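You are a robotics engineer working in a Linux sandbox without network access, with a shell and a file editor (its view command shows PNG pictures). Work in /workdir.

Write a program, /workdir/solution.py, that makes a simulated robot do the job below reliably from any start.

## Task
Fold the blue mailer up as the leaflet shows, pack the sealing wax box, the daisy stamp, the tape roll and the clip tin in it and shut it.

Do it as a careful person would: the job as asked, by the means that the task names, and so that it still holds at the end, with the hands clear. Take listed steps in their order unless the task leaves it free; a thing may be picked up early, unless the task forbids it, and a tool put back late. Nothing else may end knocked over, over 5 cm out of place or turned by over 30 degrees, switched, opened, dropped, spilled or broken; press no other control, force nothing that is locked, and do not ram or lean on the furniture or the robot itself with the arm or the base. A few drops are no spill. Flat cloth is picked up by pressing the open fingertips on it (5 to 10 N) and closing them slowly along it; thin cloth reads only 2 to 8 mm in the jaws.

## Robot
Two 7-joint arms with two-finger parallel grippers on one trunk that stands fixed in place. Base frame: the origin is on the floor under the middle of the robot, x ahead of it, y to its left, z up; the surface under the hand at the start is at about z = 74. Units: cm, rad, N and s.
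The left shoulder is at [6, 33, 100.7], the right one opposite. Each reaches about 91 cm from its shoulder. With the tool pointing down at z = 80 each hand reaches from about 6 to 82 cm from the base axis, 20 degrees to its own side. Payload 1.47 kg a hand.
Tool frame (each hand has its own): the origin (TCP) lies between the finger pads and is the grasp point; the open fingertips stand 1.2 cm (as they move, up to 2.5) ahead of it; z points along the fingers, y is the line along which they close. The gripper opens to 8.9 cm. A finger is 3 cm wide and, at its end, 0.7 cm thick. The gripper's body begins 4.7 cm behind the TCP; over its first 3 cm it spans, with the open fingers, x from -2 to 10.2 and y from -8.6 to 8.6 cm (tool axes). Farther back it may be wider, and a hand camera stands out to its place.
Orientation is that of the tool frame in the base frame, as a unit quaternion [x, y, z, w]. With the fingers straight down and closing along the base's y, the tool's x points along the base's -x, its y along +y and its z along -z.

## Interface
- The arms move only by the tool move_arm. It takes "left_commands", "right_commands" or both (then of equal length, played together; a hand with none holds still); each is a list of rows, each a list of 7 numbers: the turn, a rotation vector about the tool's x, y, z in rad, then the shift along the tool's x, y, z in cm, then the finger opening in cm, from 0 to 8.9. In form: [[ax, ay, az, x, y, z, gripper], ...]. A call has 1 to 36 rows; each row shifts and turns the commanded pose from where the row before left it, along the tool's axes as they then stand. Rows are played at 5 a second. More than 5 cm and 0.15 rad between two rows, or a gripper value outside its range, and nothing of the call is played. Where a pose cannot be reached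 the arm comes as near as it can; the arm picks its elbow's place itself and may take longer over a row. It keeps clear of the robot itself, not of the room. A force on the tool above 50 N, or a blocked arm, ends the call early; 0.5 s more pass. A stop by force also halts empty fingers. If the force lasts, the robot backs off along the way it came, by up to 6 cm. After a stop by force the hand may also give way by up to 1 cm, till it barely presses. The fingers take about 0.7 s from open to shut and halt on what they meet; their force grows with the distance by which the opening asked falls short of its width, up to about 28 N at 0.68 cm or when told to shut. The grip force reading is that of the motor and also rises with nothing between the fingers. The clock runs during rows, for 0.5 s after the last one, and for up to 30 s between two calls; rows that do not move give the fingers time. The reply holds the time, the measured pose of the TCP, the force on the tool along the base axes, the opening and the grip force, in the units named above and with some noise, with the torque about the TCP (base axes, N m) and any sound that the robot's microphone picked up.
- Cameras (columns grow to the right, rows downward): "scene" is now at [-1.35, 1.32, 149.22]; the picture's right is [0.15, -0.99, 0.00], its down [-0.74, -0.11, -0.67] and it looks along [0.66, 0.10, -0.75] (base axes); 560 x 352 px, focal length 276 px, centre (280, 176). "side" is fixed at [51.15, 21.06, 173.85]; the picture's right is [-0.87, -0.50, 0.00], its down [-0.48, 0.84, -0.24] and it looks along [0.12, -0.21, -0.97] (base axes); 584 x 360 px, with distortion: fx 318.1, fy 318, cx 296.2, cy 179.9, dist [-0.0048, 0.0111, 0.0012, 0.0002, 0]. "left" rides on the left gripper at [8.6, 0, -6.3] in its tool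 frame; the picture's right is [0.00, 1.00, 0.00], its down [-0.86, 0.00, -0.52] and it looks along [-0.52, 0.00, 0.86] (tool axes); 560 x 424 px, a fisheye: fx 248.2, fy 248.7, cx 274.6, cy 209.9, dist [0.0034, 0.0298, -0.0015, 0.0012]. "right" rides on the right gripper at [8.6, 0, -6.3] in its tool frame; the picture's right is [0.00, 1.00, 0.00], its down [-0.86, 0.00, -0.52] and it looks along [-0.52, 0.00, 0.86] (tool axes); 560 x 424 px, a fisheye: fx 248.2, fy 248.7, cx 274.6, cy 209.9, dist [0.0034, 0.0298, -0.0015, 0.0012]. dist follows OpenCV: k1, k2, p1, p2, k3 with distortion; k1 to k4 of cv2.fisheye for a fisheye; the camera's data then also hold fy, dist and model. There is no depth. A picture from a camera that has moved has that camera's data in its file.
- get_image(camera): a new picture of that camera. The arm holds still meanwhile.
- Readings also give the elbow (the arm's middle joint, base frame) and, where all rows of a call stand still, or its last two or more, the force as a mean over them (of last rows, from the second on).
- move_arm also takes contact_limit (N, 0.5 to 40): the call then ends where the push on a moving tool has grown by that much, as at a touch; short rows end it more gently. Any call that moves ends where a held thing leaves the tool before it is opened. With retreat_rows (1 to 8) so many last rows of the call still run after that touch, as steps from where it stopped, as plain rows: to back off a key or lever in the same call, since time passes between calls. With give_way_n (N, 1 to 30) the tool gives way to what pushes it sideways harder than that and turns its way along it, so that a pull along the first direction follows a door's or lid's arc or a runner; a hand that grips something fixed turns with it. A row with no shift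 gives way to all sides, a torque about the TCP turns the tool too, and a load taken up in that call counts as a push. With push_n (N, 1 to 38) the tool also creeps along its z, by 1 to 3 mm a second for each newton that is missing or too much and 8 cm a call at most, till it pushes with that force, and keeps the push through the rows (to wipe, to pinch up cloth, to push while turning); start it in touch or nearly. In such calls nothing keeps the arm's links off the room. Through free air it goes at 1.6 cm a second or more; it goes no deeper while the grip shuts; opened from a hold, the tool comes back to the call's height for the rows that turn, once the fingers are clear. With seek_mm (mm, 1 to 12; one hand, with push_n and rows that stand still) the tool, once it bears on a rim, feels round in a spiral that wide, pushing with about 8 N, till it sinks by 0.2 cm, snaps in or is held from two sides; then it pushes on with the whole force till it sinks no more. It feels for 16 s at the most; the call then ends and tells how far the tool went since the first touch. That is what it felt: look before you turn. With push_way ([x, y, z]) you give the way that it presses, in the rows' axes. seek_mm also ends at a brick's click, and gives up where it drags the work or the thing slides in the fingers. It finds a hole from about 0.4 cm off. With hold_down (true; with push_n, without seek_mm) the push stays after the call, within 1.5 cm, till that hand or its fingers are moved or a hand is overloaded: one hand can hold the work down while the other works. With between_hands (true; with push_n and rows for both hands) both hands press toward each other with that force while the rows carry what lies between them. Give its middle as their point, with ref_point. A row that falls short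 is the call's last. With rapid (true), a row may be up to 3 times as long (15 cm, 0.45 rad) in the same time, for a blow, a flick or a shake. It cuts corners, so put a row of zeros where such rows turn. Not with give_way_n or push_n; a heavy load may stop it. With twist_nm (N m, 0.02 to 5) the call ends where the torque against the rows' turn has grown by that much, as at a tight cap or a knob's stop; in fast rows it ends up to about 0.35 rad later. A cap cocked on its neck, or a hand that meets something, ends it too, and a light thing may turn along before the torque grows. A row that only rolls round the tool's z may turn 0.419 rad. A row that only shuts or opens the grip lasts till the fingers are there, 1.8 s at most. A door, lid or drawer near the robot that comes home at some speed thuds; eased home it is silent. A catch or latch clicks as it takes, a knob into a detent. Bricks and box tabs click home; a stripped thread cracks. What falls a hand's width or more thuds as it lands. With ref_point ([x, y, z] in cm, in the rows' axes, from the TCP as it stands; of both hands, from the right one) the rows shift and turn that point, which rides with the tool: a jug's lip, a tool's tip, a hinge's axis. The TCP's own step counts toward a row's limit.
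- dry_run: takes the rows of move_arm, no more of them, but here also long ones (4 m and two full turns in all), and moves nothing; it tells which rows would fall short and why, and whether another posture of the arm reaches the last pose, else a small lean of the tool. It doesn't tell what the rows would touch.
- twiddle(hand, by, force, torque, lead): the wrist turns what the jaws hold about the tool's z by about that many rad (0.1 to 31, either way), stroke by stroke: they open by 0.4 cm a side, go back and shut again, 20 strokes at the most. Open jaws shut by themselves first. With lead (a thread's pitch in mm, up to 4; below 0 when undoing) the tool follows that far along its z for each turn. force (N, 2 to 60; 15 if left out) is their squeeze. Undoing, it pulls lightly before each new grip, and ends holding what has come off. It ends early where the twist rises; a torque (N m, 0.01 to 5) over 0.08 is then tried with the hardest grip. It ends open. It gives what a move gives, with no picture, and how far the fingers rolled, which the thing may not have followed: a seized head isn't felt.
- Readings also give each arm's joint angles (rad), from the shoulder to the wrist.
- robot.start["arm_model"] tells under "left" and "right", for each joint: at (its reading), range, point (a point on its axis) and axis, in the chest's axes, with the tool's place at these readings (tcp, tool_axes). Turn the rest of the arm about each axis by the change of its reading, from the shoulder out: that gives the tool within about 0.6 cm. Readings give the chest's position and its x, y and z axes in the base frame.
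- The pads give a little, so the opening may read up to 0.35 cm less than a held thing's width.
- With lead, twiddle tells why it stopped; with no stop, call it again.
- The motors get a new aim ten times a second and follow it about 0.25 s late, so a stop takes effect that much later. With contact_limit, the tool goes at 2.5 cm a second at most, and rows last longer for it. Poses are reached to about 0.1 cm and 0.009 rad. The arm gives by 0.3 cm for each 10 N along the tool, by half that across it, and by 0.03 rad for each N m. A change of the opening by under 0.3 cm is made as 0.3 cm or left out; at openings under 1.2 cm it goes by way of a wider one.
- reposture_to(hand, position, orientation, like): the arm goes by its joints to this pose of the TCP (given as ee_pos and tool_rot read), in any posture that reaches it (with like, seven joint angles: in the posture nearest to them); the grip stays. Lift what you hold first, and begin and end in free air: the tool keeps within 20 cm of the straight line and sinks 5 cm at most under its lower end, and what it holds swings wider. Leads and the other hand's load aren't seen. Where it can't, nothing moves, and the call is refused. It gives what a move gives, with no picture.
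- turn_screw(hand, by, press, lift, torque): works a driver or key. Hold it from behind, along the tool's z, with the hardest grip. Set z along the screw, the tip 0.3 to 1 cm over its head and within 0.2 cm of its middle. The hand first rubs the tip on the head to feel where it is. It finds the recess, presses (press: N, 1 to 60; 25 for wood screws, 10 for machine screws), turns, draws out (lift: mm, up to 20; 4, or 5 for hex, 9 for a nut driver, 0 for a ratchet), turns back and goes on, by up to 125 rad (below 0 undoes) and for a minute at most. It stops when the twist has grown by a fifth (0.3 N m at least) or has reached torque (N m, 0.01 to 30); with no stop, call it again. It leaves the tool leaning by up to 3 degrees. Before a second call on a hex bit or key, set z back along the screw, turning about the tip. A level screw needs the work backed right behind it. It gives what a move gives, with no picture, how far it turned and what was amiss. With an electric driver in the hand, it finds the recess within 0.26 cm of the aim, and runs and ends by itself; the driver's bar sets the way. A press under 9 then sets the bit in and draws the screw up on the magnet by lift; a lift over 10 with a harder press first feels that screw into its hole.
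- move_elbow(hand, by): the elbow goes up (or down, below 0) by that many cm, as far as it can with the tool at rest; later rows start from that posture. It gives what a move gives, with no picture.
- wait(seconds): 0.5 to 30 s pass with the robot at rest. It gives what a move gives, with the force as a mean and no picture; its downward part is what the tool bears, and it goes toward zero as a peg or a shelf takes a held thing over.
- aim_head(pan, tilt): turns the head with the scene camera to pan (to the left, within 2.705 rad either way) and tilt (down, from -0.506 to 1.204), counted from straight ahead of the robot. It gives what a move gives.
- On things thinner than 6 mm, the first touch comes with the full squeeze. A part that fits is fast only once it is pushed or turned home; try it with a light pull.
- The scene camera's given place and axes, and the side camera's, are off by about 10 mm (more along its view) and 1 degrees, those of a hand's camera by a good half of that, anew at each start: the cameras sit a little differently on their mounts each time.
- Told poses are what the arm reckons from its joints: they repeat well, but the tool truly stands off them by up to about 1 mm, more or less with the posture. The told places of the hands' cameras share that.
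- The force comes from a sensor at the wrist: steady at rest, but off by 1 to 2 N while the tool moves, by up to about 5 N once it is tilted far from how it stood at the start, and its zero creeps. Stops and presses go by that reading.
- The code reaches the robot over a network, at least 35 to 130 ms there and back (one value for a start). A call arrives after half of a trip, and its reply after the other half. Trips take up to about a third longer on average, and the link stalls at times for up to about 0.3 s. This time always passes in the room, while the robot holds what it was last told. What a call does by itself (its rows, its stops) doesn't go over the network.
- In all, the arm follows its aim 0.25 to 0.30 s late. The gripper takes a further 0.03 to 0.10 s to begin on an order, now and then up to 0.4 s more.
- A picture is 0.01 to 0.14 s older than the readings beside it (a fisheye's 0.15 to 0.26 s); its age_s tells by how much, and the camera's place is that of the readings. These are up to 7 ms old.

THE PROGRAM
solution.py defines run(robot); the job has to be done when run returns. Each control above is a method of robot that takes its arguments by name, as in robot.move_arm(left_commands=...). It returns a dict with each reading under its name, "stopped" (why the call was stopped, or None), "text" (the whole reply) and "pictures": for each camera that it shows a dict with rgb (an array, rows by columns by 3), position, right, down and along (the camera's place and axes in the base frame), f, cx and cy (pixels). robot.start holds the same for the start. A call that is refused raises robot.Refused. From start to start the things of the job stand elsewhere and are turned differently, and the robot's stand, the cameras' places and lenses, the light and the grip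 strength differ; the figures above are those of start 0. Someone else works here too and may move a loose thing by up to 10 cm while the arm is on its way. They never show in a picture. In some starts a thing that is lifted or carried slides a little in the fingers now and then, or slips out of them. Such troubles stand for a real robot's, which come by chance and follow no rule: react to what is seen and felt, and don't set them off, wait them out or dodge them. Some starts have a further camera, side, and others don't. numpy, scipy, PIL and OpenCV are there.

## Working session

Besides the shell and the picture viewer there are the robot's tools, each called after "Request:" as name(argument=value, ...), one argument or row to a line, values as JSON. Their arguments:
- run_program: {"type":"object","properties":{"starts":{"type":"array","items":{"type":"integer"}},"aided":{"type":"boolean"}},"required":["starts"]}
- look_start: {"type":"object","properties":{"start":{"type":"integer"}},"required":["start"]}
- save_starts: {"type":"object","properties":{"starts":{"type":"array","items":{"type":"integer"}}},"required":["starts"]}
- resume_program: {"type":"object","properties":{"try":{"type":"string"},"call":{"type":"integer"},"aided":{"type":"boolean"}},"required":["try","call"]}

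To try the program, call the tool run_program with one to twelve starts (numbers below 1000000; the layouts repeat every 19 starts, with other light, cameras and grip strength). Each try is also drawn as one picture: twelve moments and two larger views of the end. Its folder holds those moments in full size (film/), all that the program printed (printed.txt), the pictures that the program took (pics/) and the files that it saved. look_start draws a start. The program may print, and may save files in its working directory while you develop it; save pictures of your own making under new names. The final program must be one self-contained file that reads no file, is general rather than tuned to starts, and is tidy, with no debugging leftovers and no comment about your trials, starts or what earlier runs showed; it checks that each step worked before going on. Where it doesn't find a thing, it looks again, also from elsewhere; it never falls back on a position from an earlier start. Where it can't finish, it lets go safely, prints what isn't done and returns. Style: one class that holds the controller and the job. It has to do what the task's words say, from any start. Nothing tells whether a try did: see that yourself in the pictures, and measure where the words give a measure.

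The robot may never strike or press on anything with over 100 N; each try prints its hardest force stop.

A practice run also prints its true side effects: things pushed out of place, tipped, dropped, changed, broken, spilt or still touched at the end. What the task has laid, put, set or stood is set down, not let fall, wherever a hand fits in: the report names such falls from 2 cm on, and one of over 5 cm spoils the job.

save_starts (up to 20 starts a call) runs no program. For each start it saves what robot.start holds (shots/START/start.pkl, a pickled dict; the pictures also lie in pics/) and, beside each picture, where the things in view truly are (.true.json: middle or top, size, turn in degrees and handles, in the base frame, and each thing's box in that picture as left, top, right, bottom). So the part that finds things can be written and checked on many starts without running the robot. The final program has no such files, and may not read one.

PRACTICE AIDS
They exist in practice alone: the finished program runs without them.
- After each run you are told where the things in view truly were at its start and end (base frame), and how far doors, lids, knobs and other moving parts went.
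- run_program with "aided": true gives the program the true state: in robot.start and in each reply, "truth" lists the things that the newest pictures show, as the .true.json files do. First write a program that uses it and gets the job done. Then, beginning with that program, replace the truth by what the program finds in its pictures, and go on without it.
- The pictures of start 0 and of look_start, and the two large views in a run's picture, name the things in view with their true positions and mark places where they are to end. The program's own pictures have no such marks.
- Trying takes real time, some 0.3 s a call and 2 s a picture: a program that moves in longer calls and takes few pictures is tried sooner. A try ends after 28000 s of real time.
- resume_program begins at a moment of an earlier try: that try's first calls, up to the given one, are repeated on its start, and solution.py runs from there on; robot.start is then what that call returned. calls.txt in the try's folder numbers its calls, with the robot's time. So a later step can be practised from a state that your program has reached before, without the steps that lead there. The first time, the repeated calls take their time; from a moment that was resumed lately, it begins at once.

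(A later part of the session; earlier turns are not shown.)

```bash
cd /workdir && cat e_pack.py f_shut.py dev.py exp.py
```

```text
    # ---- Packing

    def transfer(self, name, top, heading, tilt):
        """The stretches of the way on which a gift is taken, carried round the lid and put into the mailer."""
        _, width, height, _, (u, v) = GIFTS[name]
        attitude, inside = lean(heading + 180, tilt, heading), lean(0, np.clip(tilt, 0, 16), 180)
        grasp = top - (0, 0, 1.05) - tool_axes(attitude)[:, 2] * fingertip(width)
        lies = self.frame.T @ (grasp - self.origin)
        lane = min(lies[1], -29 if lies[0] > -2 else -22)

        def take(up, gap, aside=0):
            return grasp + self.frame @ (0, aside, up), attitude, gap

        def put(u, v, up, gap):
            return *self.at((u, v, height - 0.87 + up), inside, width)[:2], gap

        return {'reach': [take(12, width + 2.4), take(0, width + 2.4)],
                'lift': [take(3.5, 0), take(3.5, 0, lane - lies[1]), put(-2, lane, 4, 0)],
                'bring': [put(-2, -15.5, 7, 0), put(u, v, 7, 0), put(u, v, 1.6, 0)], 'lower': [put(u, v, -0.3, 0)],
                'leave': [put(u, v, 0, width + 0.5), put(u, v, 7, width + 0.5), put(-4, -22, 16, width + 0.5)]}

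    def plan_transfer(self, name, top, along):
        """Picks the grasp that keeps the gripper clear of the lid and the arm at ease."""
        headings = np.arange(90, 226, 45) if GIFTS[name][3] else along % 180 + np.array([-180, 0, 180])
        plans = []
        for tilt in (12, 24) if GIFTS[name][3] else (12, 3, 24, -10):
            for heading in headings:
                way = self.transfer(name, top, heading, tilt)
                near = self.subdivide([way['reach'] + way['lift']], 2, 0.2)[0]
                clear = self.clearance(np.array([w[0] for w in near]), np.array([tool_axes(w[1]) for w in near]), near[0][2]).min()
                if clear > 0.5:
                    postures, cost = self.postures(RIGHT, sum(way.values(), []))
                    plans.append((cost + max(0, 2.5 - clear) + abs(tilt - 12) / 24 + abs(heading - 180) / 360, heading, tilt, postures, clear, self.plan_note))
            if plans and min(plan[0] for plan in plans) < 2.5:
                break
        self.best = min(plans, key=lambda plan: plan[0]) if plans else None
        if not plans or min(plan[0] for plan in plans) > 8:
            raise Unfinished(f'there is no way to take the {name}')
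        return min(plans, key=lambda plan: plan[0])[1:4]

    def pack(self, name):
        """Takes a gift from where it lies and sets it down in the mailer."""
        top, along = self.find_gift(name)
        heading, tilt, postures = self.plan_transfer(name, top, along)
        way = self.transfer(name, top, heading, tilt)
        self.plan_note = self.best[5]; log('plan', self.best[:3], self.best[4])
        self.reposture(RIGHT, way['reach'][0], postures)
        self.move(RIGHT, way['reach'][:1] * 3)
        self.tag = 'hover ' + name; self.view(RIGHT)
        self.move(RIGHT, way['reach'][1:], step=2.5)
        self.move(RIGHT, [self.here(RIGHT, gap=0)] * 4)
        self.move(RIGHT, way['lift'] + way['bring'], step=2.5)
        self.move(RIGHT, way['lower'], step=0.25, contact_limit=3)
        self.move(RIGHT, [self.here(RIGHT, gap=way['leave'][0][2])] * 3 + way['leave'][1:], step=2.5)

    # ---- Shutting

    def on_tuck(self, lid, tuck, tilt, edge=False, off=0):
        """The right fingertips against the tuck flap's outside or end-on against its edge, at these angles of lid and flap."""
        place, _ = on_panel({'back': 90, 'lid': lid, 'tuck': tuck}, 'tuck', 27.4 if edge else 25.7, 0)
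        attitude = lean(10, tilt, 190) + (0, 6, 0)
        spot = 0 if edge else -1.5 if lid + tuck - 90 > tilt - 8 else 1.5
        return self.at(place - off * tool_axes(attitude)[:, 2], attitude, 0, (spot, 0, 0))

    def ridge(self, u, up=0):
        """The left fingertips across the edge between the lid and the back wall, `u` cm behind it."""
        return self.at((5.69 + u, 0.7 * up, 5.78 + up), lean(-102, 35, 58), 0, (0, -0.45, 0))

    def back_up(self):
        """The left hand backs the box, so that it neither slides nor tips when it is pushed from the front."""
        self.ready(LEFT, [self.ridge(2, 14), self.ridge(2), self.ridge(0), self.ridge(2, 14)])
        self.move(LEFT, [self.ridge(2, 1), self.ridge(1.2)])
        self.move(LEFT, [self.ridge(-0.3)], step=0.4)

    def let_be(self):
        self.move(LEFT, [self.ridge(2, 1), self.ridge(2, 14)], step=2)
        self.rest(LEFT, RIGHT)

    def bend_tuck(self):
        """Brings the lid down and bends the tuck flap over the front wall, which starts its crease."""
        start = self.angles['lid'] - 6
        down = [self.on_tuck(start, 0, 18, off=7)] + [self.on_tuck(lid, 0, 18) for lid in np.linspace(start, 87, 7)]
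        bend = [self.on_tuck(88, 15, 20), self.on_tuck(88, 31, 45), self.on_tuck(87, 50, 55)]
        back = [self.on_tuck(88, 20, 45, off=1), self.on_tuck(70, 20, 55, True, 2), self.on_tuck(50, 20, 45, True, 6)]
        self.ready(RIGHT, down + bend + back)
        self.move(RIGHT, down, step=1.5)
        self.angles['lid'] = 88
        self.back_up()
        self.move(RIGHT, bend, step=0.6)
        self.move(RIGHT, back, step=1.2)
        self.angles.update(lid=56, tuck=22)
        self.let_be()

    def tuck_in(self):
        """Curls the tuck flap under by its edge, guides it in behind the front wall and presses the lid home."""
        def top(z):
            return self.touch((-3.6, 0, z), lean(35, 15, 190))

        lid, tuck = self.angles['lid'], self.angles['tuck']
        near = [self.on_tuck(lid, tuck, 55, True, off) for off in (6, 1)]
        curl = [self.on_tuck(np.interp(a, (tuck, 75), (lid, 48)), a, 55, True) for a in np.linspace(tuck, 103, 6)]
        swing = [self.on_tuck(*angles) for angles in ((48, 113, 45), (54, 113, 30), (60, 112, 15), (68, 111, 8))]
        press = [self.on_tuck(68, 88, 8), self.on_tuck(68, 80, 8, off=8), top(14), top(10)]
        self.back_up()
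        self.ready(RIGHT, near + curl + swing + press + [top(5), top(20)])
        self.move(RIGHT, near, step=2)
        for waypoint in curl + swing:
            self.move(RIGHT, [waypoint], step=0.6)
        self.move(RIGHT, press, step=1.2)
        self.move(RIGHT, [top(5)], step=0.3, contact_limit=7)
        self.move(RIGHT, [top(8), top(20)], step=1.5)
        self.angles.update(lid=90, tuck=88)
        self.let_be()


import sys, pickle, time, base64
np.set_printoptions(precision=2, suppress=True, linewidth=200)
L, R = LEFT, RIGHT
LOG = open('log.txt', 'w')
def log(*a): print(*a, file=LOG, flush=True)
fmt = lambda v: '[' + ' '.join(f'{x:.1f}' for x in v) + ']'
class Dev(MailerJob):
    def __init__(self, robot):
        self.n = 0; self.T = {}; self.old = {}
        self.resumed = 'arm_model' not in robot.start or robot.start['clock'] > 1
        if 'arm_model' not in robot.start: robot.start['arm_model'] = ARM_MODEL
        super().__init__(robot); self.keep(robot.start)
    def keep(self, r):
        for t in r.get('truth', []) or []: self.T[t['name']] = t
    def who(self):
        f = sys._getframe(2)
        while f.f_code.co_name in ('move', 'move_both', 'reposture', 'ready', 'rest', 'call', 'pic'): f = f.f_back
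        return f.f_code.co_name
    def tip(self, h):
        M = Rotation.from_quat(self.reading[h + '_tool_rot']).as_matrix()
        p = np.array(self.reading[h + '_ee_pos']) + M[:, 2] * fingertip(self.reading[h + '_finger_gap'])
        return self.frame.T @ (p - self.origin)
    def call(self, name, **kw):
        try: r = super().call(name, **kw)
        except self.robot.Refused as e:
            log('REFUSED', name, str(e)[:200]); raise
        self.n += 1; self.keep(r)
        if name == 'reposture_to':
            h = kw['hand']; d = np.abs(np.array(r[h + '_joint angles']) - kw['like']).max()
            if sys._getframe(2).f_code.co_name != 'rest': log(f"#{self.n} {self.who()} ready {h[0]} {fmt(kw['like'])} off {d:.1f} cost {fmt(self.plan_note)}", r['stopped'] or '')
            elif d > .3 or r['stopped']: log(f'#{self.n} rest {h} off {d:.1f}', r['stopped'])
        if name == 'move_arm' or (name == 'wait' and kw['seconds'] > 1):
            self.say(self.who() if name == 'move_arm' else 'wait', [h for h in (L, R) if h + '_commands' in kw])
            extra = [l for l in r['text'].split('\n') if not l.startswith(('clock', 'left_', 'right_', 'chest', 'head pan', 'hardest', 'stops so', 'truth')) and 'joints allow' not in l]
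            if extra: log('   !!', ' / '.join(extra)[:260], [fmt(r[h + '_joint angles']) for h in (L, R) if 'short' in r['text']])
        return r
    def say(self, tag='', hands=(L, R)):
        r = self.reading
        s = ' '.join(f"{h[0].upper()}{fmt(self.tip(h))} F{fmt(self.frame.T @ np.array(r[h + '_wrist_force']))}" + (f" g{r[h + '_finger_gap']}" if r[h + '_finger_gap'] > .05 else '') for h in hands)
        now = {t['name'][12:]: t['now'] for t in r.get('truth', []) if 'now' in t}
        ch = {k: v for k, v in now.items() if abs(v - self.old.get(k, 0)) > 1.4}; self.old.update(ch)
        ang = ', '.join(f"{k} {v:.0f}" for k, v in ch.items()).replace('left ', 'L').replace('right ', 'R').replace(' wall', '')
        m = [t for t in r.get('truth', []) if t['name'] == 'blue mailer']
        ms = f"{fmt(self.frame.T @ (np.array(m[0]['centre']) - self.origin))} y{(m[0]['yaw'] + 90 - self.heading + 180) % 360 - 180:.0f} t{m[0]['tilt']}" if m else ''
        log(f"#{self.n} {tag}: {s} | {ms} {ang}")
    def pic(self, *cams):
        for c in cams: r = self.call('get_image', camera=c)
        return r
    def find_gift(self, name):
        self.tag = 'survey ' + name; self.survey(self.tray); t = self.T[name]; log('gift', name, t['centre'], t['yaw'], t['tilt'])
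        return np.array([*t['centre'][:2], t['foot_top_z'][1]]), t['yaw']
    def gifts(self):
        self.pic('scene')
        log('gifts', [(n[:5], fmt(self.frame.T @ (self.T[n]['centre'] - self.origin)), round(self.T[n]['yaw'] - self.heading), self.T[n]['tilt']) for n in GIFTS])
    def pivots(self):
        self.pic('side')
        for n, t in self.T.items():
            if 'pivot' in t: log(n, self.frame.T @ (t['pivot'] - self.origin), self.frame.T @ (t['centre'] - self.origin), t['now'], t['shut_open'], [self.frame.T @ (h - self.origin) for h in t.get('handles', [])])
    def view(self, camera):
        v = super().view(camera)
        if 'fake' in vars(self.robot): return v
        rec = dict(meta={k: x for k, x in v.items() if k not in ('rgb', 'blue', 'blueness', 'open')}, sum=int(v['rgb'].sum()), reading={k: x for k, x in self.reading.items() if k not in ('pictures', 'truth', 'text', 'arm_model')},
                   n=self.n, tag=getattr(self, 'tag', ''), T=self.T, state={k: getattr(self, k) for k in ('angles', 'origin', 'heading', 'table', 'camera_error')})
        open('views.txt', 'ab').write(base64.b64encode(pickle.dumps(rec)) + b'\n')
        return v
    def true_pose(self):
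        m = self.T['blue mailer']; return np.array([*m['centre'][:2], (m['yaw'] + 180) % 360 - 90])
    def true_angles(self):
        names = {'front wall': 'front', 'back wall': 'back', 'tuck flap': 'tuck'}
        return {names.get(n[12:], n[12:].replace('outer ', '')): t['now'] for n, t in self.T.items() if 'now' in t}
    def locate(self, tag=''):
        self.tag = tag; self.look(); self.tag = ''
        p = self.true_pose(); self.set_frame(p, p[2])
        for k in ('lid', 'tuck'): self.angles[k] = self.true_angles().get(k, 0)
        log(f'#{self.n} locate', self.origin, self.heading, 'tilt', self.T['blue mailer']['tilt'], 'clock', self.reading['clock'])

SKIP = ('robot', 'reading', 'arms', 'resumed')
def run(robot):
    b = Dev(robot); first = None
    assert b.resumed == bool(STATE)
    if b.resumed:
        first, state = pickle.loads(base64.b64decode(STATE)); vars(b).update(state); b.keep(robot.start)
    try:
        for name, step in stages(b):
            if first and name != first: continue
            first = None
            if 'fake' not in vars(robot): open(f'state_{name}.txt', 'wb').write(base64.b64encode(pickle.dumps((name, {k: v for k, v in vars(b).items() if k not in SKIP}))))
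            log(f'== {name} after call {b.n}'); step()
    except Unfinished as e: log('STOP', e); b.say('STOP'); b.pic('scene', 'left', 'right')

def stages(b):
    def begin():
        b.tag = 'find'; b.move_both({h: [b.here(h, gap=0)] for h in (L, R)}); b.find_blank(); log('found', b.origin, b.heading, b.true_pose())
        b.rest(L, R); b.tag = 'first'; log('share', b.fit(b.look()[1:], reaches=(4, 3, 2, 1)), b.origin, b.heading); b.feel_table(); log('table', b.table)
        b.tag = 'calibrate'; log('share', b.calibrate(), b.origin, b.heading, b.camera_error)
        b.tag = 'survey'; b.survey(b.origin[1] - 37); b.tray = np.mean([b.T[n]['centre'][1] for n in GIFTS if n in b.T]); b.Y = max(12, b.tray + 37.5); b.rest(R); b.locate('flat')
        b.left_bound = max(b.Y + 45, 55); log('edge', b.edge, 'Y', b.Y)
        for i in range(3):
            if abs(b.origin[0] - b.edge - 3.3) < 0.5 and abs(b.heading + 7) < 3 and abs(b.origin[1] - b.Y) < 1: break
            b.slide(b.edge + 3.3, b.Y, -8); b.locate('slid')
    def back(): b.crease_back(); b.fold_back(); b.locate('back')
    def pull(least):
        for i in range(3):
            log('overhang', b.overhang(-1))
            if b.overhang(-1) > least: break
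            b.turn_to_edge(); b.locate()
    def front():
        above = [b.pin(-2.4, 16), b.pin(1.8, 7), b.pin(3, 0.8)]
        b.ready(L, above + above[::-1]); b.move(L, above); b.pin_floor(3)
        b.fold_front(); b.locate('front'); b.move(L, [b.here(L, (0, 0, 1.5))], step=0.5); b.pin_floor(0); b.locate()
    def right_ears(): b.fold_ear(-1, 'back'); b.locate('back ear'); b.fold_ear(-1, 'front'); b.locate('front ear'); pull(2.4)
    def square(): b.square_walls(); b.locate('square'); pull(2.0)
    def right_wall():
        b.raise_right_side(); b.roll_over(-1); b.grip_side(-1); b.move(L, [b.here(L, d) for d in ((0, 0, 2.5), (-1, 0, 9), (-4, 0, 19))]); b.rest(L); b.locate()
    def left_ears():
        b.carry(-1, max(52, b.edge + 1), b.Y - 11, 0); b.locate()
        b.fold_ear(1, 'back'); b.locate('back ear'); b.fold_ear(1, 'front'); b.locate('front ear')
    def left_wall():
        b.carry(-1, max(b.edge + 6.2, 56), b.Y - 11, 0); b.locate()
        b.raise_left_side(); b.roll_over(1); b.release_side(1); b.locate()
        b.carry(-1, b.edge + 5.5, min(b.Y - 5, max(b.Y - 10, 15)), 0); b.release_side(-1); b.locate()
    def pack():
        for n in GIFTS: b.pack(n); b.locate('packed'); b.gifts()
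        b.rest(R); b.locate('full')
    def wings():
        b.fold_lid_wing(1); b.locate('wing'); b.fold_lid_wing(-1); b.locate('wing')
    def lower(): b.lower_lid(); b.locate('lowered')
    def bend(): b.bend_tuck(); b.locate('bent')
    def tuck(): b.tuck_in(); b.locate('shut'); b.say(); b.gifts(); log(b.true_angles())
    return [(f.__name__, f) for f in (begin, back, front, right_ears, square, right_wall, left_ears, left_wall, pack, wings, lower, bend, tuck)]
```

```bash
cd /workdir; cat vt.py; cat dry.py; cat lg; cat ed.py; cat tmp/t5.py
```

```text
"""offline vision stub"""
import sys,pickle,json,glob,time,os
sys.path.insert(0,'/workdir')
import cam
from PIL import Image
exec(''.join(open('/workdir/'+f).read() for f in ('a_head.py','b_motion.py','c_vision.py','d_steps.py','e_pack.py','f_shut.py')))
np.set_printoptions(precision=2,suppress=True,linewidth=200)
class Stub:
    def __init__(s,i=0): s.start=pickle.load(open(f'/workdir/shots/{i}/start.pkl','rb')); s.pics=dict(s.start['pictures'])
    def get_image(s,camera): return {'pictures':{camera:s.pics[camera]}}
def truth(i):
    T={}
    for f in glob.glob(f'/workdir/shots/{i}/pics/*.true.json'):
        d=json.load(open(f)); T.update({t['name']:t for t in (d if isinstance(d,list) else d['things'])})
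    return T
def loadpic(f):
    c=cam.load(f); return {k:(np.array(v) if isinstance(v,list) else v) for k,v in c.items()}
def overlay(b,v,zoom=1,crop=True,size=(560,424)):
    im=(255*(v['rgb']/255)**.7).astype(np.uint8); im[~v['open']]//=2
    px=b.project(v,b.rims()[0])[0]
    lo,hi=px.min(0)-12,px.max(0)+12
    z=min(size[0]/(hi-lo)[0],size[1]/(hi-lo)[1]) if crop else 1
    if not crop: lo=np.zeros(2)
    im=cv2.warpAffine(im,np.array([[z,0,-z*lo[0]],[0,z,-z*lo[1]]]),size,flags=cv2.INTER_CUBIC)
    for rim in np.split(np.rint(16*(px-lo)*z).astype(np.int32),np.cumsum(RIM_SIZES)[:-1]): cv2.polylines(im,[rim],True,(255,255,0),1,cv2.LINE_AA,4)
    return im
def sheet(ims,cols=3):
    ims=list(ims); ims+=[np.zeros_like(ims[0])]*(-len(ims)%cols)
    Image.fromarray(np.vstack([np.hstack(ims[i:i+cols]) for i in range(0,len(ims),cols)])).save('/workdir/tmp/a.png')
import base64
def records(run):
    d=glob.glob(f'/workdir/runs/{run}*')[0]; R=[pickle.loads(base64.b64decode(l)) for l in open(d+'/views.txt','rb')]
    files=sorted(glob.glob(d+'/pics/*.png'),key=lambda f:int(os.path.basename(f).split('_')[0])); k=0
    for r in R:
        while True:
            f=files[k]; k+=1
            if f.endswith(r['meta']['camera']+'.png'):
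                rgb=np.array(Image.open(f).convert('RGB'))
                if int(rgb.sum())==r['sum']: break
        r['meta']['rgb']=rgb; r['file']=f
    return R
def replay(run,i=None):
    """a job and its views, rebuilt with the current code"""
    i=int(glob.glob(f'/workdir/runs/{run}*')[0].split('start')[1])%19
    r=Stub(i); b=MailerJob(r); R=records(run)
    for x in R:
        r.pics[x['meta']['camera']]=x['meta']; b.reading=x['reading']; b.camera_error=x['state']['camera_error']; x['view']=b.view(x['meta']['camera'])
    b.table=R[-1]['state']['table']
    return b,R
NAMES={'front wall':'front','back wall':'back','tuck flap':'tuck'}
def tangles(T): return {NAMES.get(n[12:],n[12:].replace('outer ','')):t['now'] for n,t in T.items() if 'now' in t}
def tpose(T): m=T['blue mailer']; return np.array([*m['centre'][:2],(m['yaw']+180)%360-90])
"""kinematic dry run: python3 dry.py edge Y [grep]"""
import sys,os,pickle,numpy as np,runpy,inspect,time
os.environ['OMP_NUM_THREADS']='1'
from scipy.spatial.transform import Rotation as Rot
from kin import *
A=arms(0)
class Dry:
    class Refused(Exception): pass
    def __init__(s,edge,Y):
        st=pickle.load(open('/workdir/shots/0/start.pkl','rb')); s.fake=1; s.pics=st['pictures']; s.lid=0; s.edge=edge; s.Y=Y; s.box=[edge+12,Y+1,12]
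        s.q={h:np.array(st[h+'_joint angles']) for h in A}
        s.g={h:8.9 for h in A}; s.cmd={h:A[h].fk(s.q[h])[:2] for h in A}; s.start={**st,**s.reply()}
    def reply(s):
        r={'stopped':None,'text':'clock click','clock':0,'pictures':{},'truth':[{'name':'blue mailer','centre':[s.box[0],s.box[1],74.1],'yaw':s.box[2]-90,'tilt':0},{'name':'blue mailer lid','now':s.lid}]+[{'name':n,'centre':[62+4*(i%2*2-1),s.Y-37.5+5*(i//2*2-1),75.4],'foot_top_z':[74.4,76.4],'yaw':20,'tilt':0} for i,n in enumerate(('sealing wax box','daisy stamp','tape roll','clip tin'))]}
        for h in A:
            p,M=s.cmd[h]; r.update({h+'_ee_pos':list(p),h+'_tool_rot':list(Rot.from_matrix(M).as_quat()),h+'_wrist_force':[0,0,0],h+'_finger_gap':s.g[h],h+'_gripper_force':0,h+'_joint angles':list(s.q[h])})
        return r
    def move_arm(s,left_commands=None,right_commands=None,**kw):
        st=inspect.stack(0); names=[f.function for f in st]
        for h,rows in (('left',left_commands),('right',right_commands)):
            p,M=s.cmd[h]
            for r in rows or []:
                assert np.linalg.norm(r[:3])<=.15 and np.linalg.norm(r[3:6])<=5
                p=p+M@np.array(r[3:6]); M=M@Rot.from_rotvec(r[:3]).as_matrix(); s.g[h]=r[6]
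                s.q[h],e,_=A[h].ik(s.q[h],p,M)
                if e>.3: print('   short',names[3:6],h,round(e,1))
                if 'feel_table' in names and 'contact_limit' in kw and (p[0]>s.edge-1.1 if h=='right' else p[2]<76.7):
                    s.cmd[h]=(p,M); return dict(s.reply(),stopped='force')
            s.cmd[h]=(p,M)
        fr=[f.frame.f_locals for f in st if f.function in('slide','carry') and 'x' in f.frame.f_locals]
        if 'lower_lid' in names: s.lid=41
        if 'bend_tuck' in names: s.lid=56
        if fr: s.box=[fr[0]['x'],fr[0]['y'],fr[0]['heading']]
        return s.reply()
    def reposture_to(s,hand,position,orientation,like):
        s.cmd[hand]=(np.array(position,float),Rot.from_quat(orientation).as_matrix()); s.q[hand]=A[hand].ik(like,*s.cmd[hand])[0]
        return s.reply()
    def get_image(s,camera): return {'truth':s.reply()['truth'],'pictures':s.pics}
    def aim_head(s,**k): return s.reply()
    def wait(s,seconds): return s.reply()
def go(a):
    d=f'/workdir/tmp/dry{a[0]}_{a[1]}'; os.makedirs(d,exist_ok=True); os.chdir(d); runpy.run_path('/workdir/solution.py')['run'](Dry(*a))
    out=[]
    for l in open('log.txt'):
        if ' ready ' in l:
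            c=np.array(l.split('cost [')[1].split(']')[0].split(),float)
            if (c[:7].sum()>1.0 or c[7:].max()>1.2) if len(sys.argv)<2 else any(k in l for k in sys.argv[1:]): out.append(f'{a} {l.strip()}')
    return '\n'.join(out)
if __name__=='__main__':
    from multiprocessing import Pool
    print('cost: miss room ease wall inner low other | in out')
    with Pool(2) as P: print('\n'.join(P.map(go,[(47.8,12),(47.8,31),(47.8,18),(47.8,25)],1)))
#!/bin/bash
d=$(ls -d /workdir/runs/* | sort | tail -${1:-1}); for x in $d; do echo == $x; cat $x/log.txt; done
import os; os.chdir('/workdir')
def sub(f,a,b,n=1):
    s=open(f).read(); assert s.count(a)==n,(f,a,s.count(a)); open(f,'w').write(s.replace(a,b))
def cut(f,a,b,new):
    s=open(f).read(); i=s.index(a); j=s.index(b,i+1) if b else len(s); open(f,'w').write(s[:i]+new+s[j:])
import sys; sys.path.insert(0,'/workdir')
from vt import *
import itertools
def groups(R):
    G=[]
    for x in R:
        if x['meta']['camera']=='scene': G.append([x])
        elif G and x['n']==G[-1][-1]['n']+1: G[-1].append(x)
    return [g for g in G if g[0]['tag'] not in('find','first','calibrate') and not g[0]['tag'].startswith(('survey','hover'))]
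if __name__=='__main__':
  for run in sys.argv[1:]:
    b,R=replay(run); prev={}
    for g in groups(R):
        x=g[-1]; st=x['state']; b.camera_error=st['camera_error']; ta=tangles(x['T']); tp=tpose(x['T'])
        b.angles=dict(st['angles']); b.set_frame(st['origin'],st['heading'])
        for w,a in(('back',-27),('front',-35)):
            if w in b.angles:
                for h in(LEFT,RIGHT): b.angles.setdefault(f'{h} {w} ear',a)
        locked=[n for n in b.angles if 'wall' in n or ('ear' in n and n.split()[0]+' wall' in b.angles) or (n in('front','back') and 'right wall' in b.angles)]
        b.angles.update({n:90 for n in locked})
        free=[n for n in b.angles if n not in locked]
        V=[y['view'] for y in g]; s=b.fit(V,free)
        e=np.r_[b.origin[:2],b.heading]-tp
        print(x['n'],x['tag'][:6],len(V),'%.2f'%s,e.round(1),' '.join(f"{n.replace('right ','R').replace('left ','L').replace(' ear','E').replace('lid wing','W')}:{b.angles[n]:.0f}/{ta.get(n,-99):.0f}" for n in free if abs(b.angles[n]-ta.get(n,0))>2.5))
```

View /workdir/start0/pics/000_scene.png

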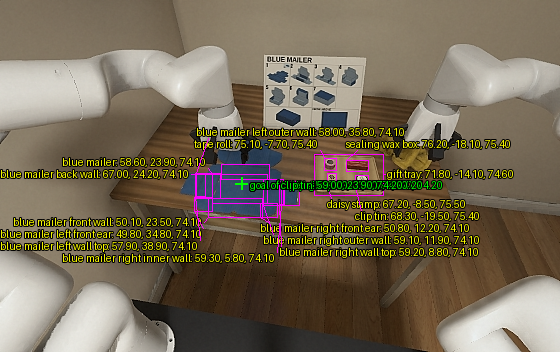

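```bash
cd /workdir && mkdir -p bak9 && cp *.py bak9/
grep -n "" runs/052_start14*/log.txt | sed -n '/== back/,$p' | cut -c1-200 | head -40; echo; grep -n "" runs/052_start7*/log.txt | sed -n '/== back/,/== front/p' | cut -c1-200
```

```text
36:== back after call 66
37:#67 crease_back ready l [-0.2 0.7 0.3 1.4 -0.2 1.4 0.0] off 0.0 cost [0.0 0.0 0.0 0.0 0.0 0.0 0.0 0.1 0.1] 
38:#68 crease_back ready r [0.4 0.8 0.9 1.9 -2.0 0.6 1.8] off 0.0 cost [0.0 0.1 0.0 0.0 0.0 0.0 0.0 0.7 0.6] 
39:#69 crease_back: L[7.8 3.0 1.3] F[0.5 -0.1 -0.1] R[-15.0 -5.0 -2.9] F[-0.3 -0.1 -0.1] | [0.0 0.0 0.0] y0 t0 
40:#70 crease_back: L[8.0 3.1 0.6] F[-1.9 -0.4 10.8] R[-10.8 -5.1 -2.9] F[-1.3 -0.3 -0.2] | [0.3 -0.1 0.1] y0 t1 
41:#71 crease_back: R[-17.0 -14.0 12.9] F[0.0 0.0 0.1] | [1.0 -0.2 2.5] y1 t27 back 27
42:#72 crease_back: L[2.8 3.0 18.6] F[0.1 -0.2 0.0] | [1.0 -0.2 2.5] y1 t27 
43:#75 fold_back ready l [0.2 0.1 -0.1 2.2 0.0 0.6 -1.5] off 0.0 cost [0.0 1.0 1.3 0.0 0.0 0.0 0.0 0.3 0.5] 
44:#76 fold_back ready r [-0.3 0.5 0.7 2.0 1.3 0.8 -0.6] off 0.0 cost [0.0 0.0 0.0 0.0 0.0 0.0 0.9 0.4 0.4] 
45:#77 fold_back: L[1.7 -5.0 6.1] F[0.2 -0.2 -0.1] R[17.8 -19.1 11.3] F[-0.1 0.3 0.4] | [1.0 -0.2 2.5] y1 t27 
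46:#78 fold_back: L[-1.2 -5.0 0.7] F[1.8 0.3 14.5] | [0.3 -0.2 0.0] y1 t0 
47:#79 fold_back: R[18.0 -10.7 5.2] F[2.0 -3.7 1.3] | [-0.5 0.2 0.0] y8 t0 back 28
48:#80 fold_back: R[1.8 -4.8 1.3] F[0.4 -1.6 1.4] | [-0.9 0.4 0.4] y11 t10 back 56, Rlid wing 54
49:#81 wait:  | [-0.9 0.4 0.4] y11 t9 
50:#82 fold_back: R[12.3 -19.9 5.6] F[0.2 -0.1 0.4] | [-0.9 0.4 0.4] y11 t10 back 28, Rlid wing 29
51:#83 fold_back: L[-1.2 -5.1 12.3] F[0.1 0.2 -0.1] R[5.1 -27.0 19.7] F[0.0 0.0 0.4] | [-0.9 0.4 0.0] y11 t0 lid -2
52:#84 rest left off 0.5 None
53:#89 locate [50.5  30.8  74.07] 3.0 tilt 0 clock 178.5
54:== front after call 89
55:#90 front ready l [0.0 -0.1 -0.2 2.3 0.4 1.0 1.2] off 0.0 cost [0.0 0.0 0.0 0.0 0.0 0.0 0.0 0.1 0.1] 
56:#91 front: L[3.2 3.1 1.4] F[0.0 0.1 0.2] | [0.0 0.0 0.0] y0 t0 
57:#92 pin_floor: L[3.1 3.0 0.6] F[-0.2 -1.5 15.5] | [0.1 -0.0 0.0] y0 t0 
58:#93 fold_front ready r [0.9 0.5 0.3 2.3 0.5 -0.6 -0.5] off 0.0 cost [0.0 0.0 0.0 0.0 0.3 0.0 0.0 0.5 0.5] 
59:#94 fold_front: R[-2.6 -5.0 1.7] F[-12.3 -5.8 19.8] | [0.6 -0.0 0.0] y3 t0 Rfront ear -18, front 147, Lfront ear -18
60:#95 wait:  | [0.6 -0.0 0.0] y3 t0 Rfront ear -72, front 162, Lfront ear -72
61:#96 fold_front: R[-11.8 -10.1 10.8] F[-0.3 -0.1 0.2] | [0.6 -0.0 0.0] y3 t0 front 92, Lfront ear -37, Rfront ear -37
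62:#100 locate [51.1  30.8  74.07] 6.0 tilt 0 clock 206.8
63:#101 front: L[2.2 3.0 1.2] F[0.1 0.1 0.0] | [-0.3 -0.1 0.7] y1 t7 
64:#102 pin_floor: L[-0.0 3.1 0.6] F[0.6 -0.2 16.0] | [-0.4 -0.1 0.0] y1 t0 
65:#105 locate [50.7  30.7  74.07] 7.0 tilt 0 clock 211.2
66:== right_ears after call 105
67:REFUSED reposture_to it found no way there; nothing moved
68:REFUSED reposture_to it found no way there; nothing moved
69:REFUSED reposture_to it found no way there; nothing moved
70:REFUSED reposture_to it found no way there; nothing moved
71:REFUSED reposture_to it found no way there; nothing moved
72:REFUSED reposture_to it found no way there; nothing moved
73:REFUSED reposture_to it found no way there; nothing moved
74:REFUSED reposture_to it found no way there; nothing moved
75:STOP the right arm found no way to its next place

29:== back after call 55
30:#56 crease_back ready l [0.0 0.8 0.4 1.2 -0.2 1.5 0.4] off 0.0 cost [0.0 0.0 0.0 0.0 0.0 0.0 0.0 0.2 0.1] 
31:#57 crease_back ready r [1.1 0.2 -0.0 2.4 -1.2 0.4 1.9] off 0.0 cost [0.0 0.1 0.0 0.0 0.0 0.0 0.0 0.4 0.3] 
32:#58 crease_back: L[7.9 3.1 1.3] F[-0.1 0.5 -0.2] R[-15.3 -4.6 -2.6] F[-0.2 -0.1 0.1] | [0.0 0.0 0.0] y0 t0 
33:#59 crease_back: L[8.1 3.0 0.6] F[-1.3 1.4 9.5] R[-11.1 -4.6 -2.7] F[-1.4 -0.7 0.2] | [0.2 -0.1 0.0] y0 t0 
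34:#60 crease_back: R[-17.2 -13.6 13.2] F[0.0 -0.3 -0.2] | [1.5 -0.3 3.3] y1 t36 back 36
35:#61 crease_back: L[2.8 3.1 18.5] F[-0.2 0.8 -0.3] | [1.5 -0.3 3.3] y1 t36 
36:#64 fold_back ready l [-0.1 0.4 0.6 1.9 -0.5 0.8 -0.8] off 0.0 cost [0.0 0.0 0.0 0.0 0.0 0.0 0.0 0.3 0.5] 
37:#65 fold_back ready r [-0.7 0.4 0.6 2.0 1.1 1.2 -0.7] off 0.0 cost [0.0 0.0 0.0 0.0 0.0 0.0 1.0 0.4 0.4] 
38:#66 fold_back: L[1.7 -5.0 6.0] F[0.0 -0.2 -0.2] R[17.8 -19.3 11.4] F[0.0 -0.1 -0.3] | [1.5 -0.3 3.3] y1 t36 
39:#67 fold_back: L[-1.1 -5.2 0.8] F[-0.2 1.6 14.5] | [0.4 -0.3 0.0] y1 t0 back 33
40:#68 fold_back: R[17.9 -10.7 5.3] F[0.2 -0.1 -0.4] | [0.4 -0.3 0.0] y1 t0 back 36
41:#69 fold_back: R[2.8 -4.9 2.5] F[4.7 -0.3 16.0] | [0.3 -0.3 0.0] y2 t0 Rback ear -34, back 153, lid -31
42:#70 wait:  | [0.3 -0.3 0.0] y2 t0 Rback ear -53, back 158, lid -39
43:#71 fold_back: R[12.4 -20.1 5.7] F[0.3 -0.1 -0.7] | [0.3 -0.3 0.0] y2 t0 back 89, Rback ear -28, lid -18
44:#72 fold_back: L[-1.2 -5.1 12.3] F[0.7 -0.9 -0.6] R[4.9 -26.8 19.7] F[0.0 0.0 -0.7] | [0.2 -0.3 0.0] y2 t0 
45:#78 locate [51.3  11.2  74.05] -3.0 tilt 0 clock 162.4
46:== front after call 78
```

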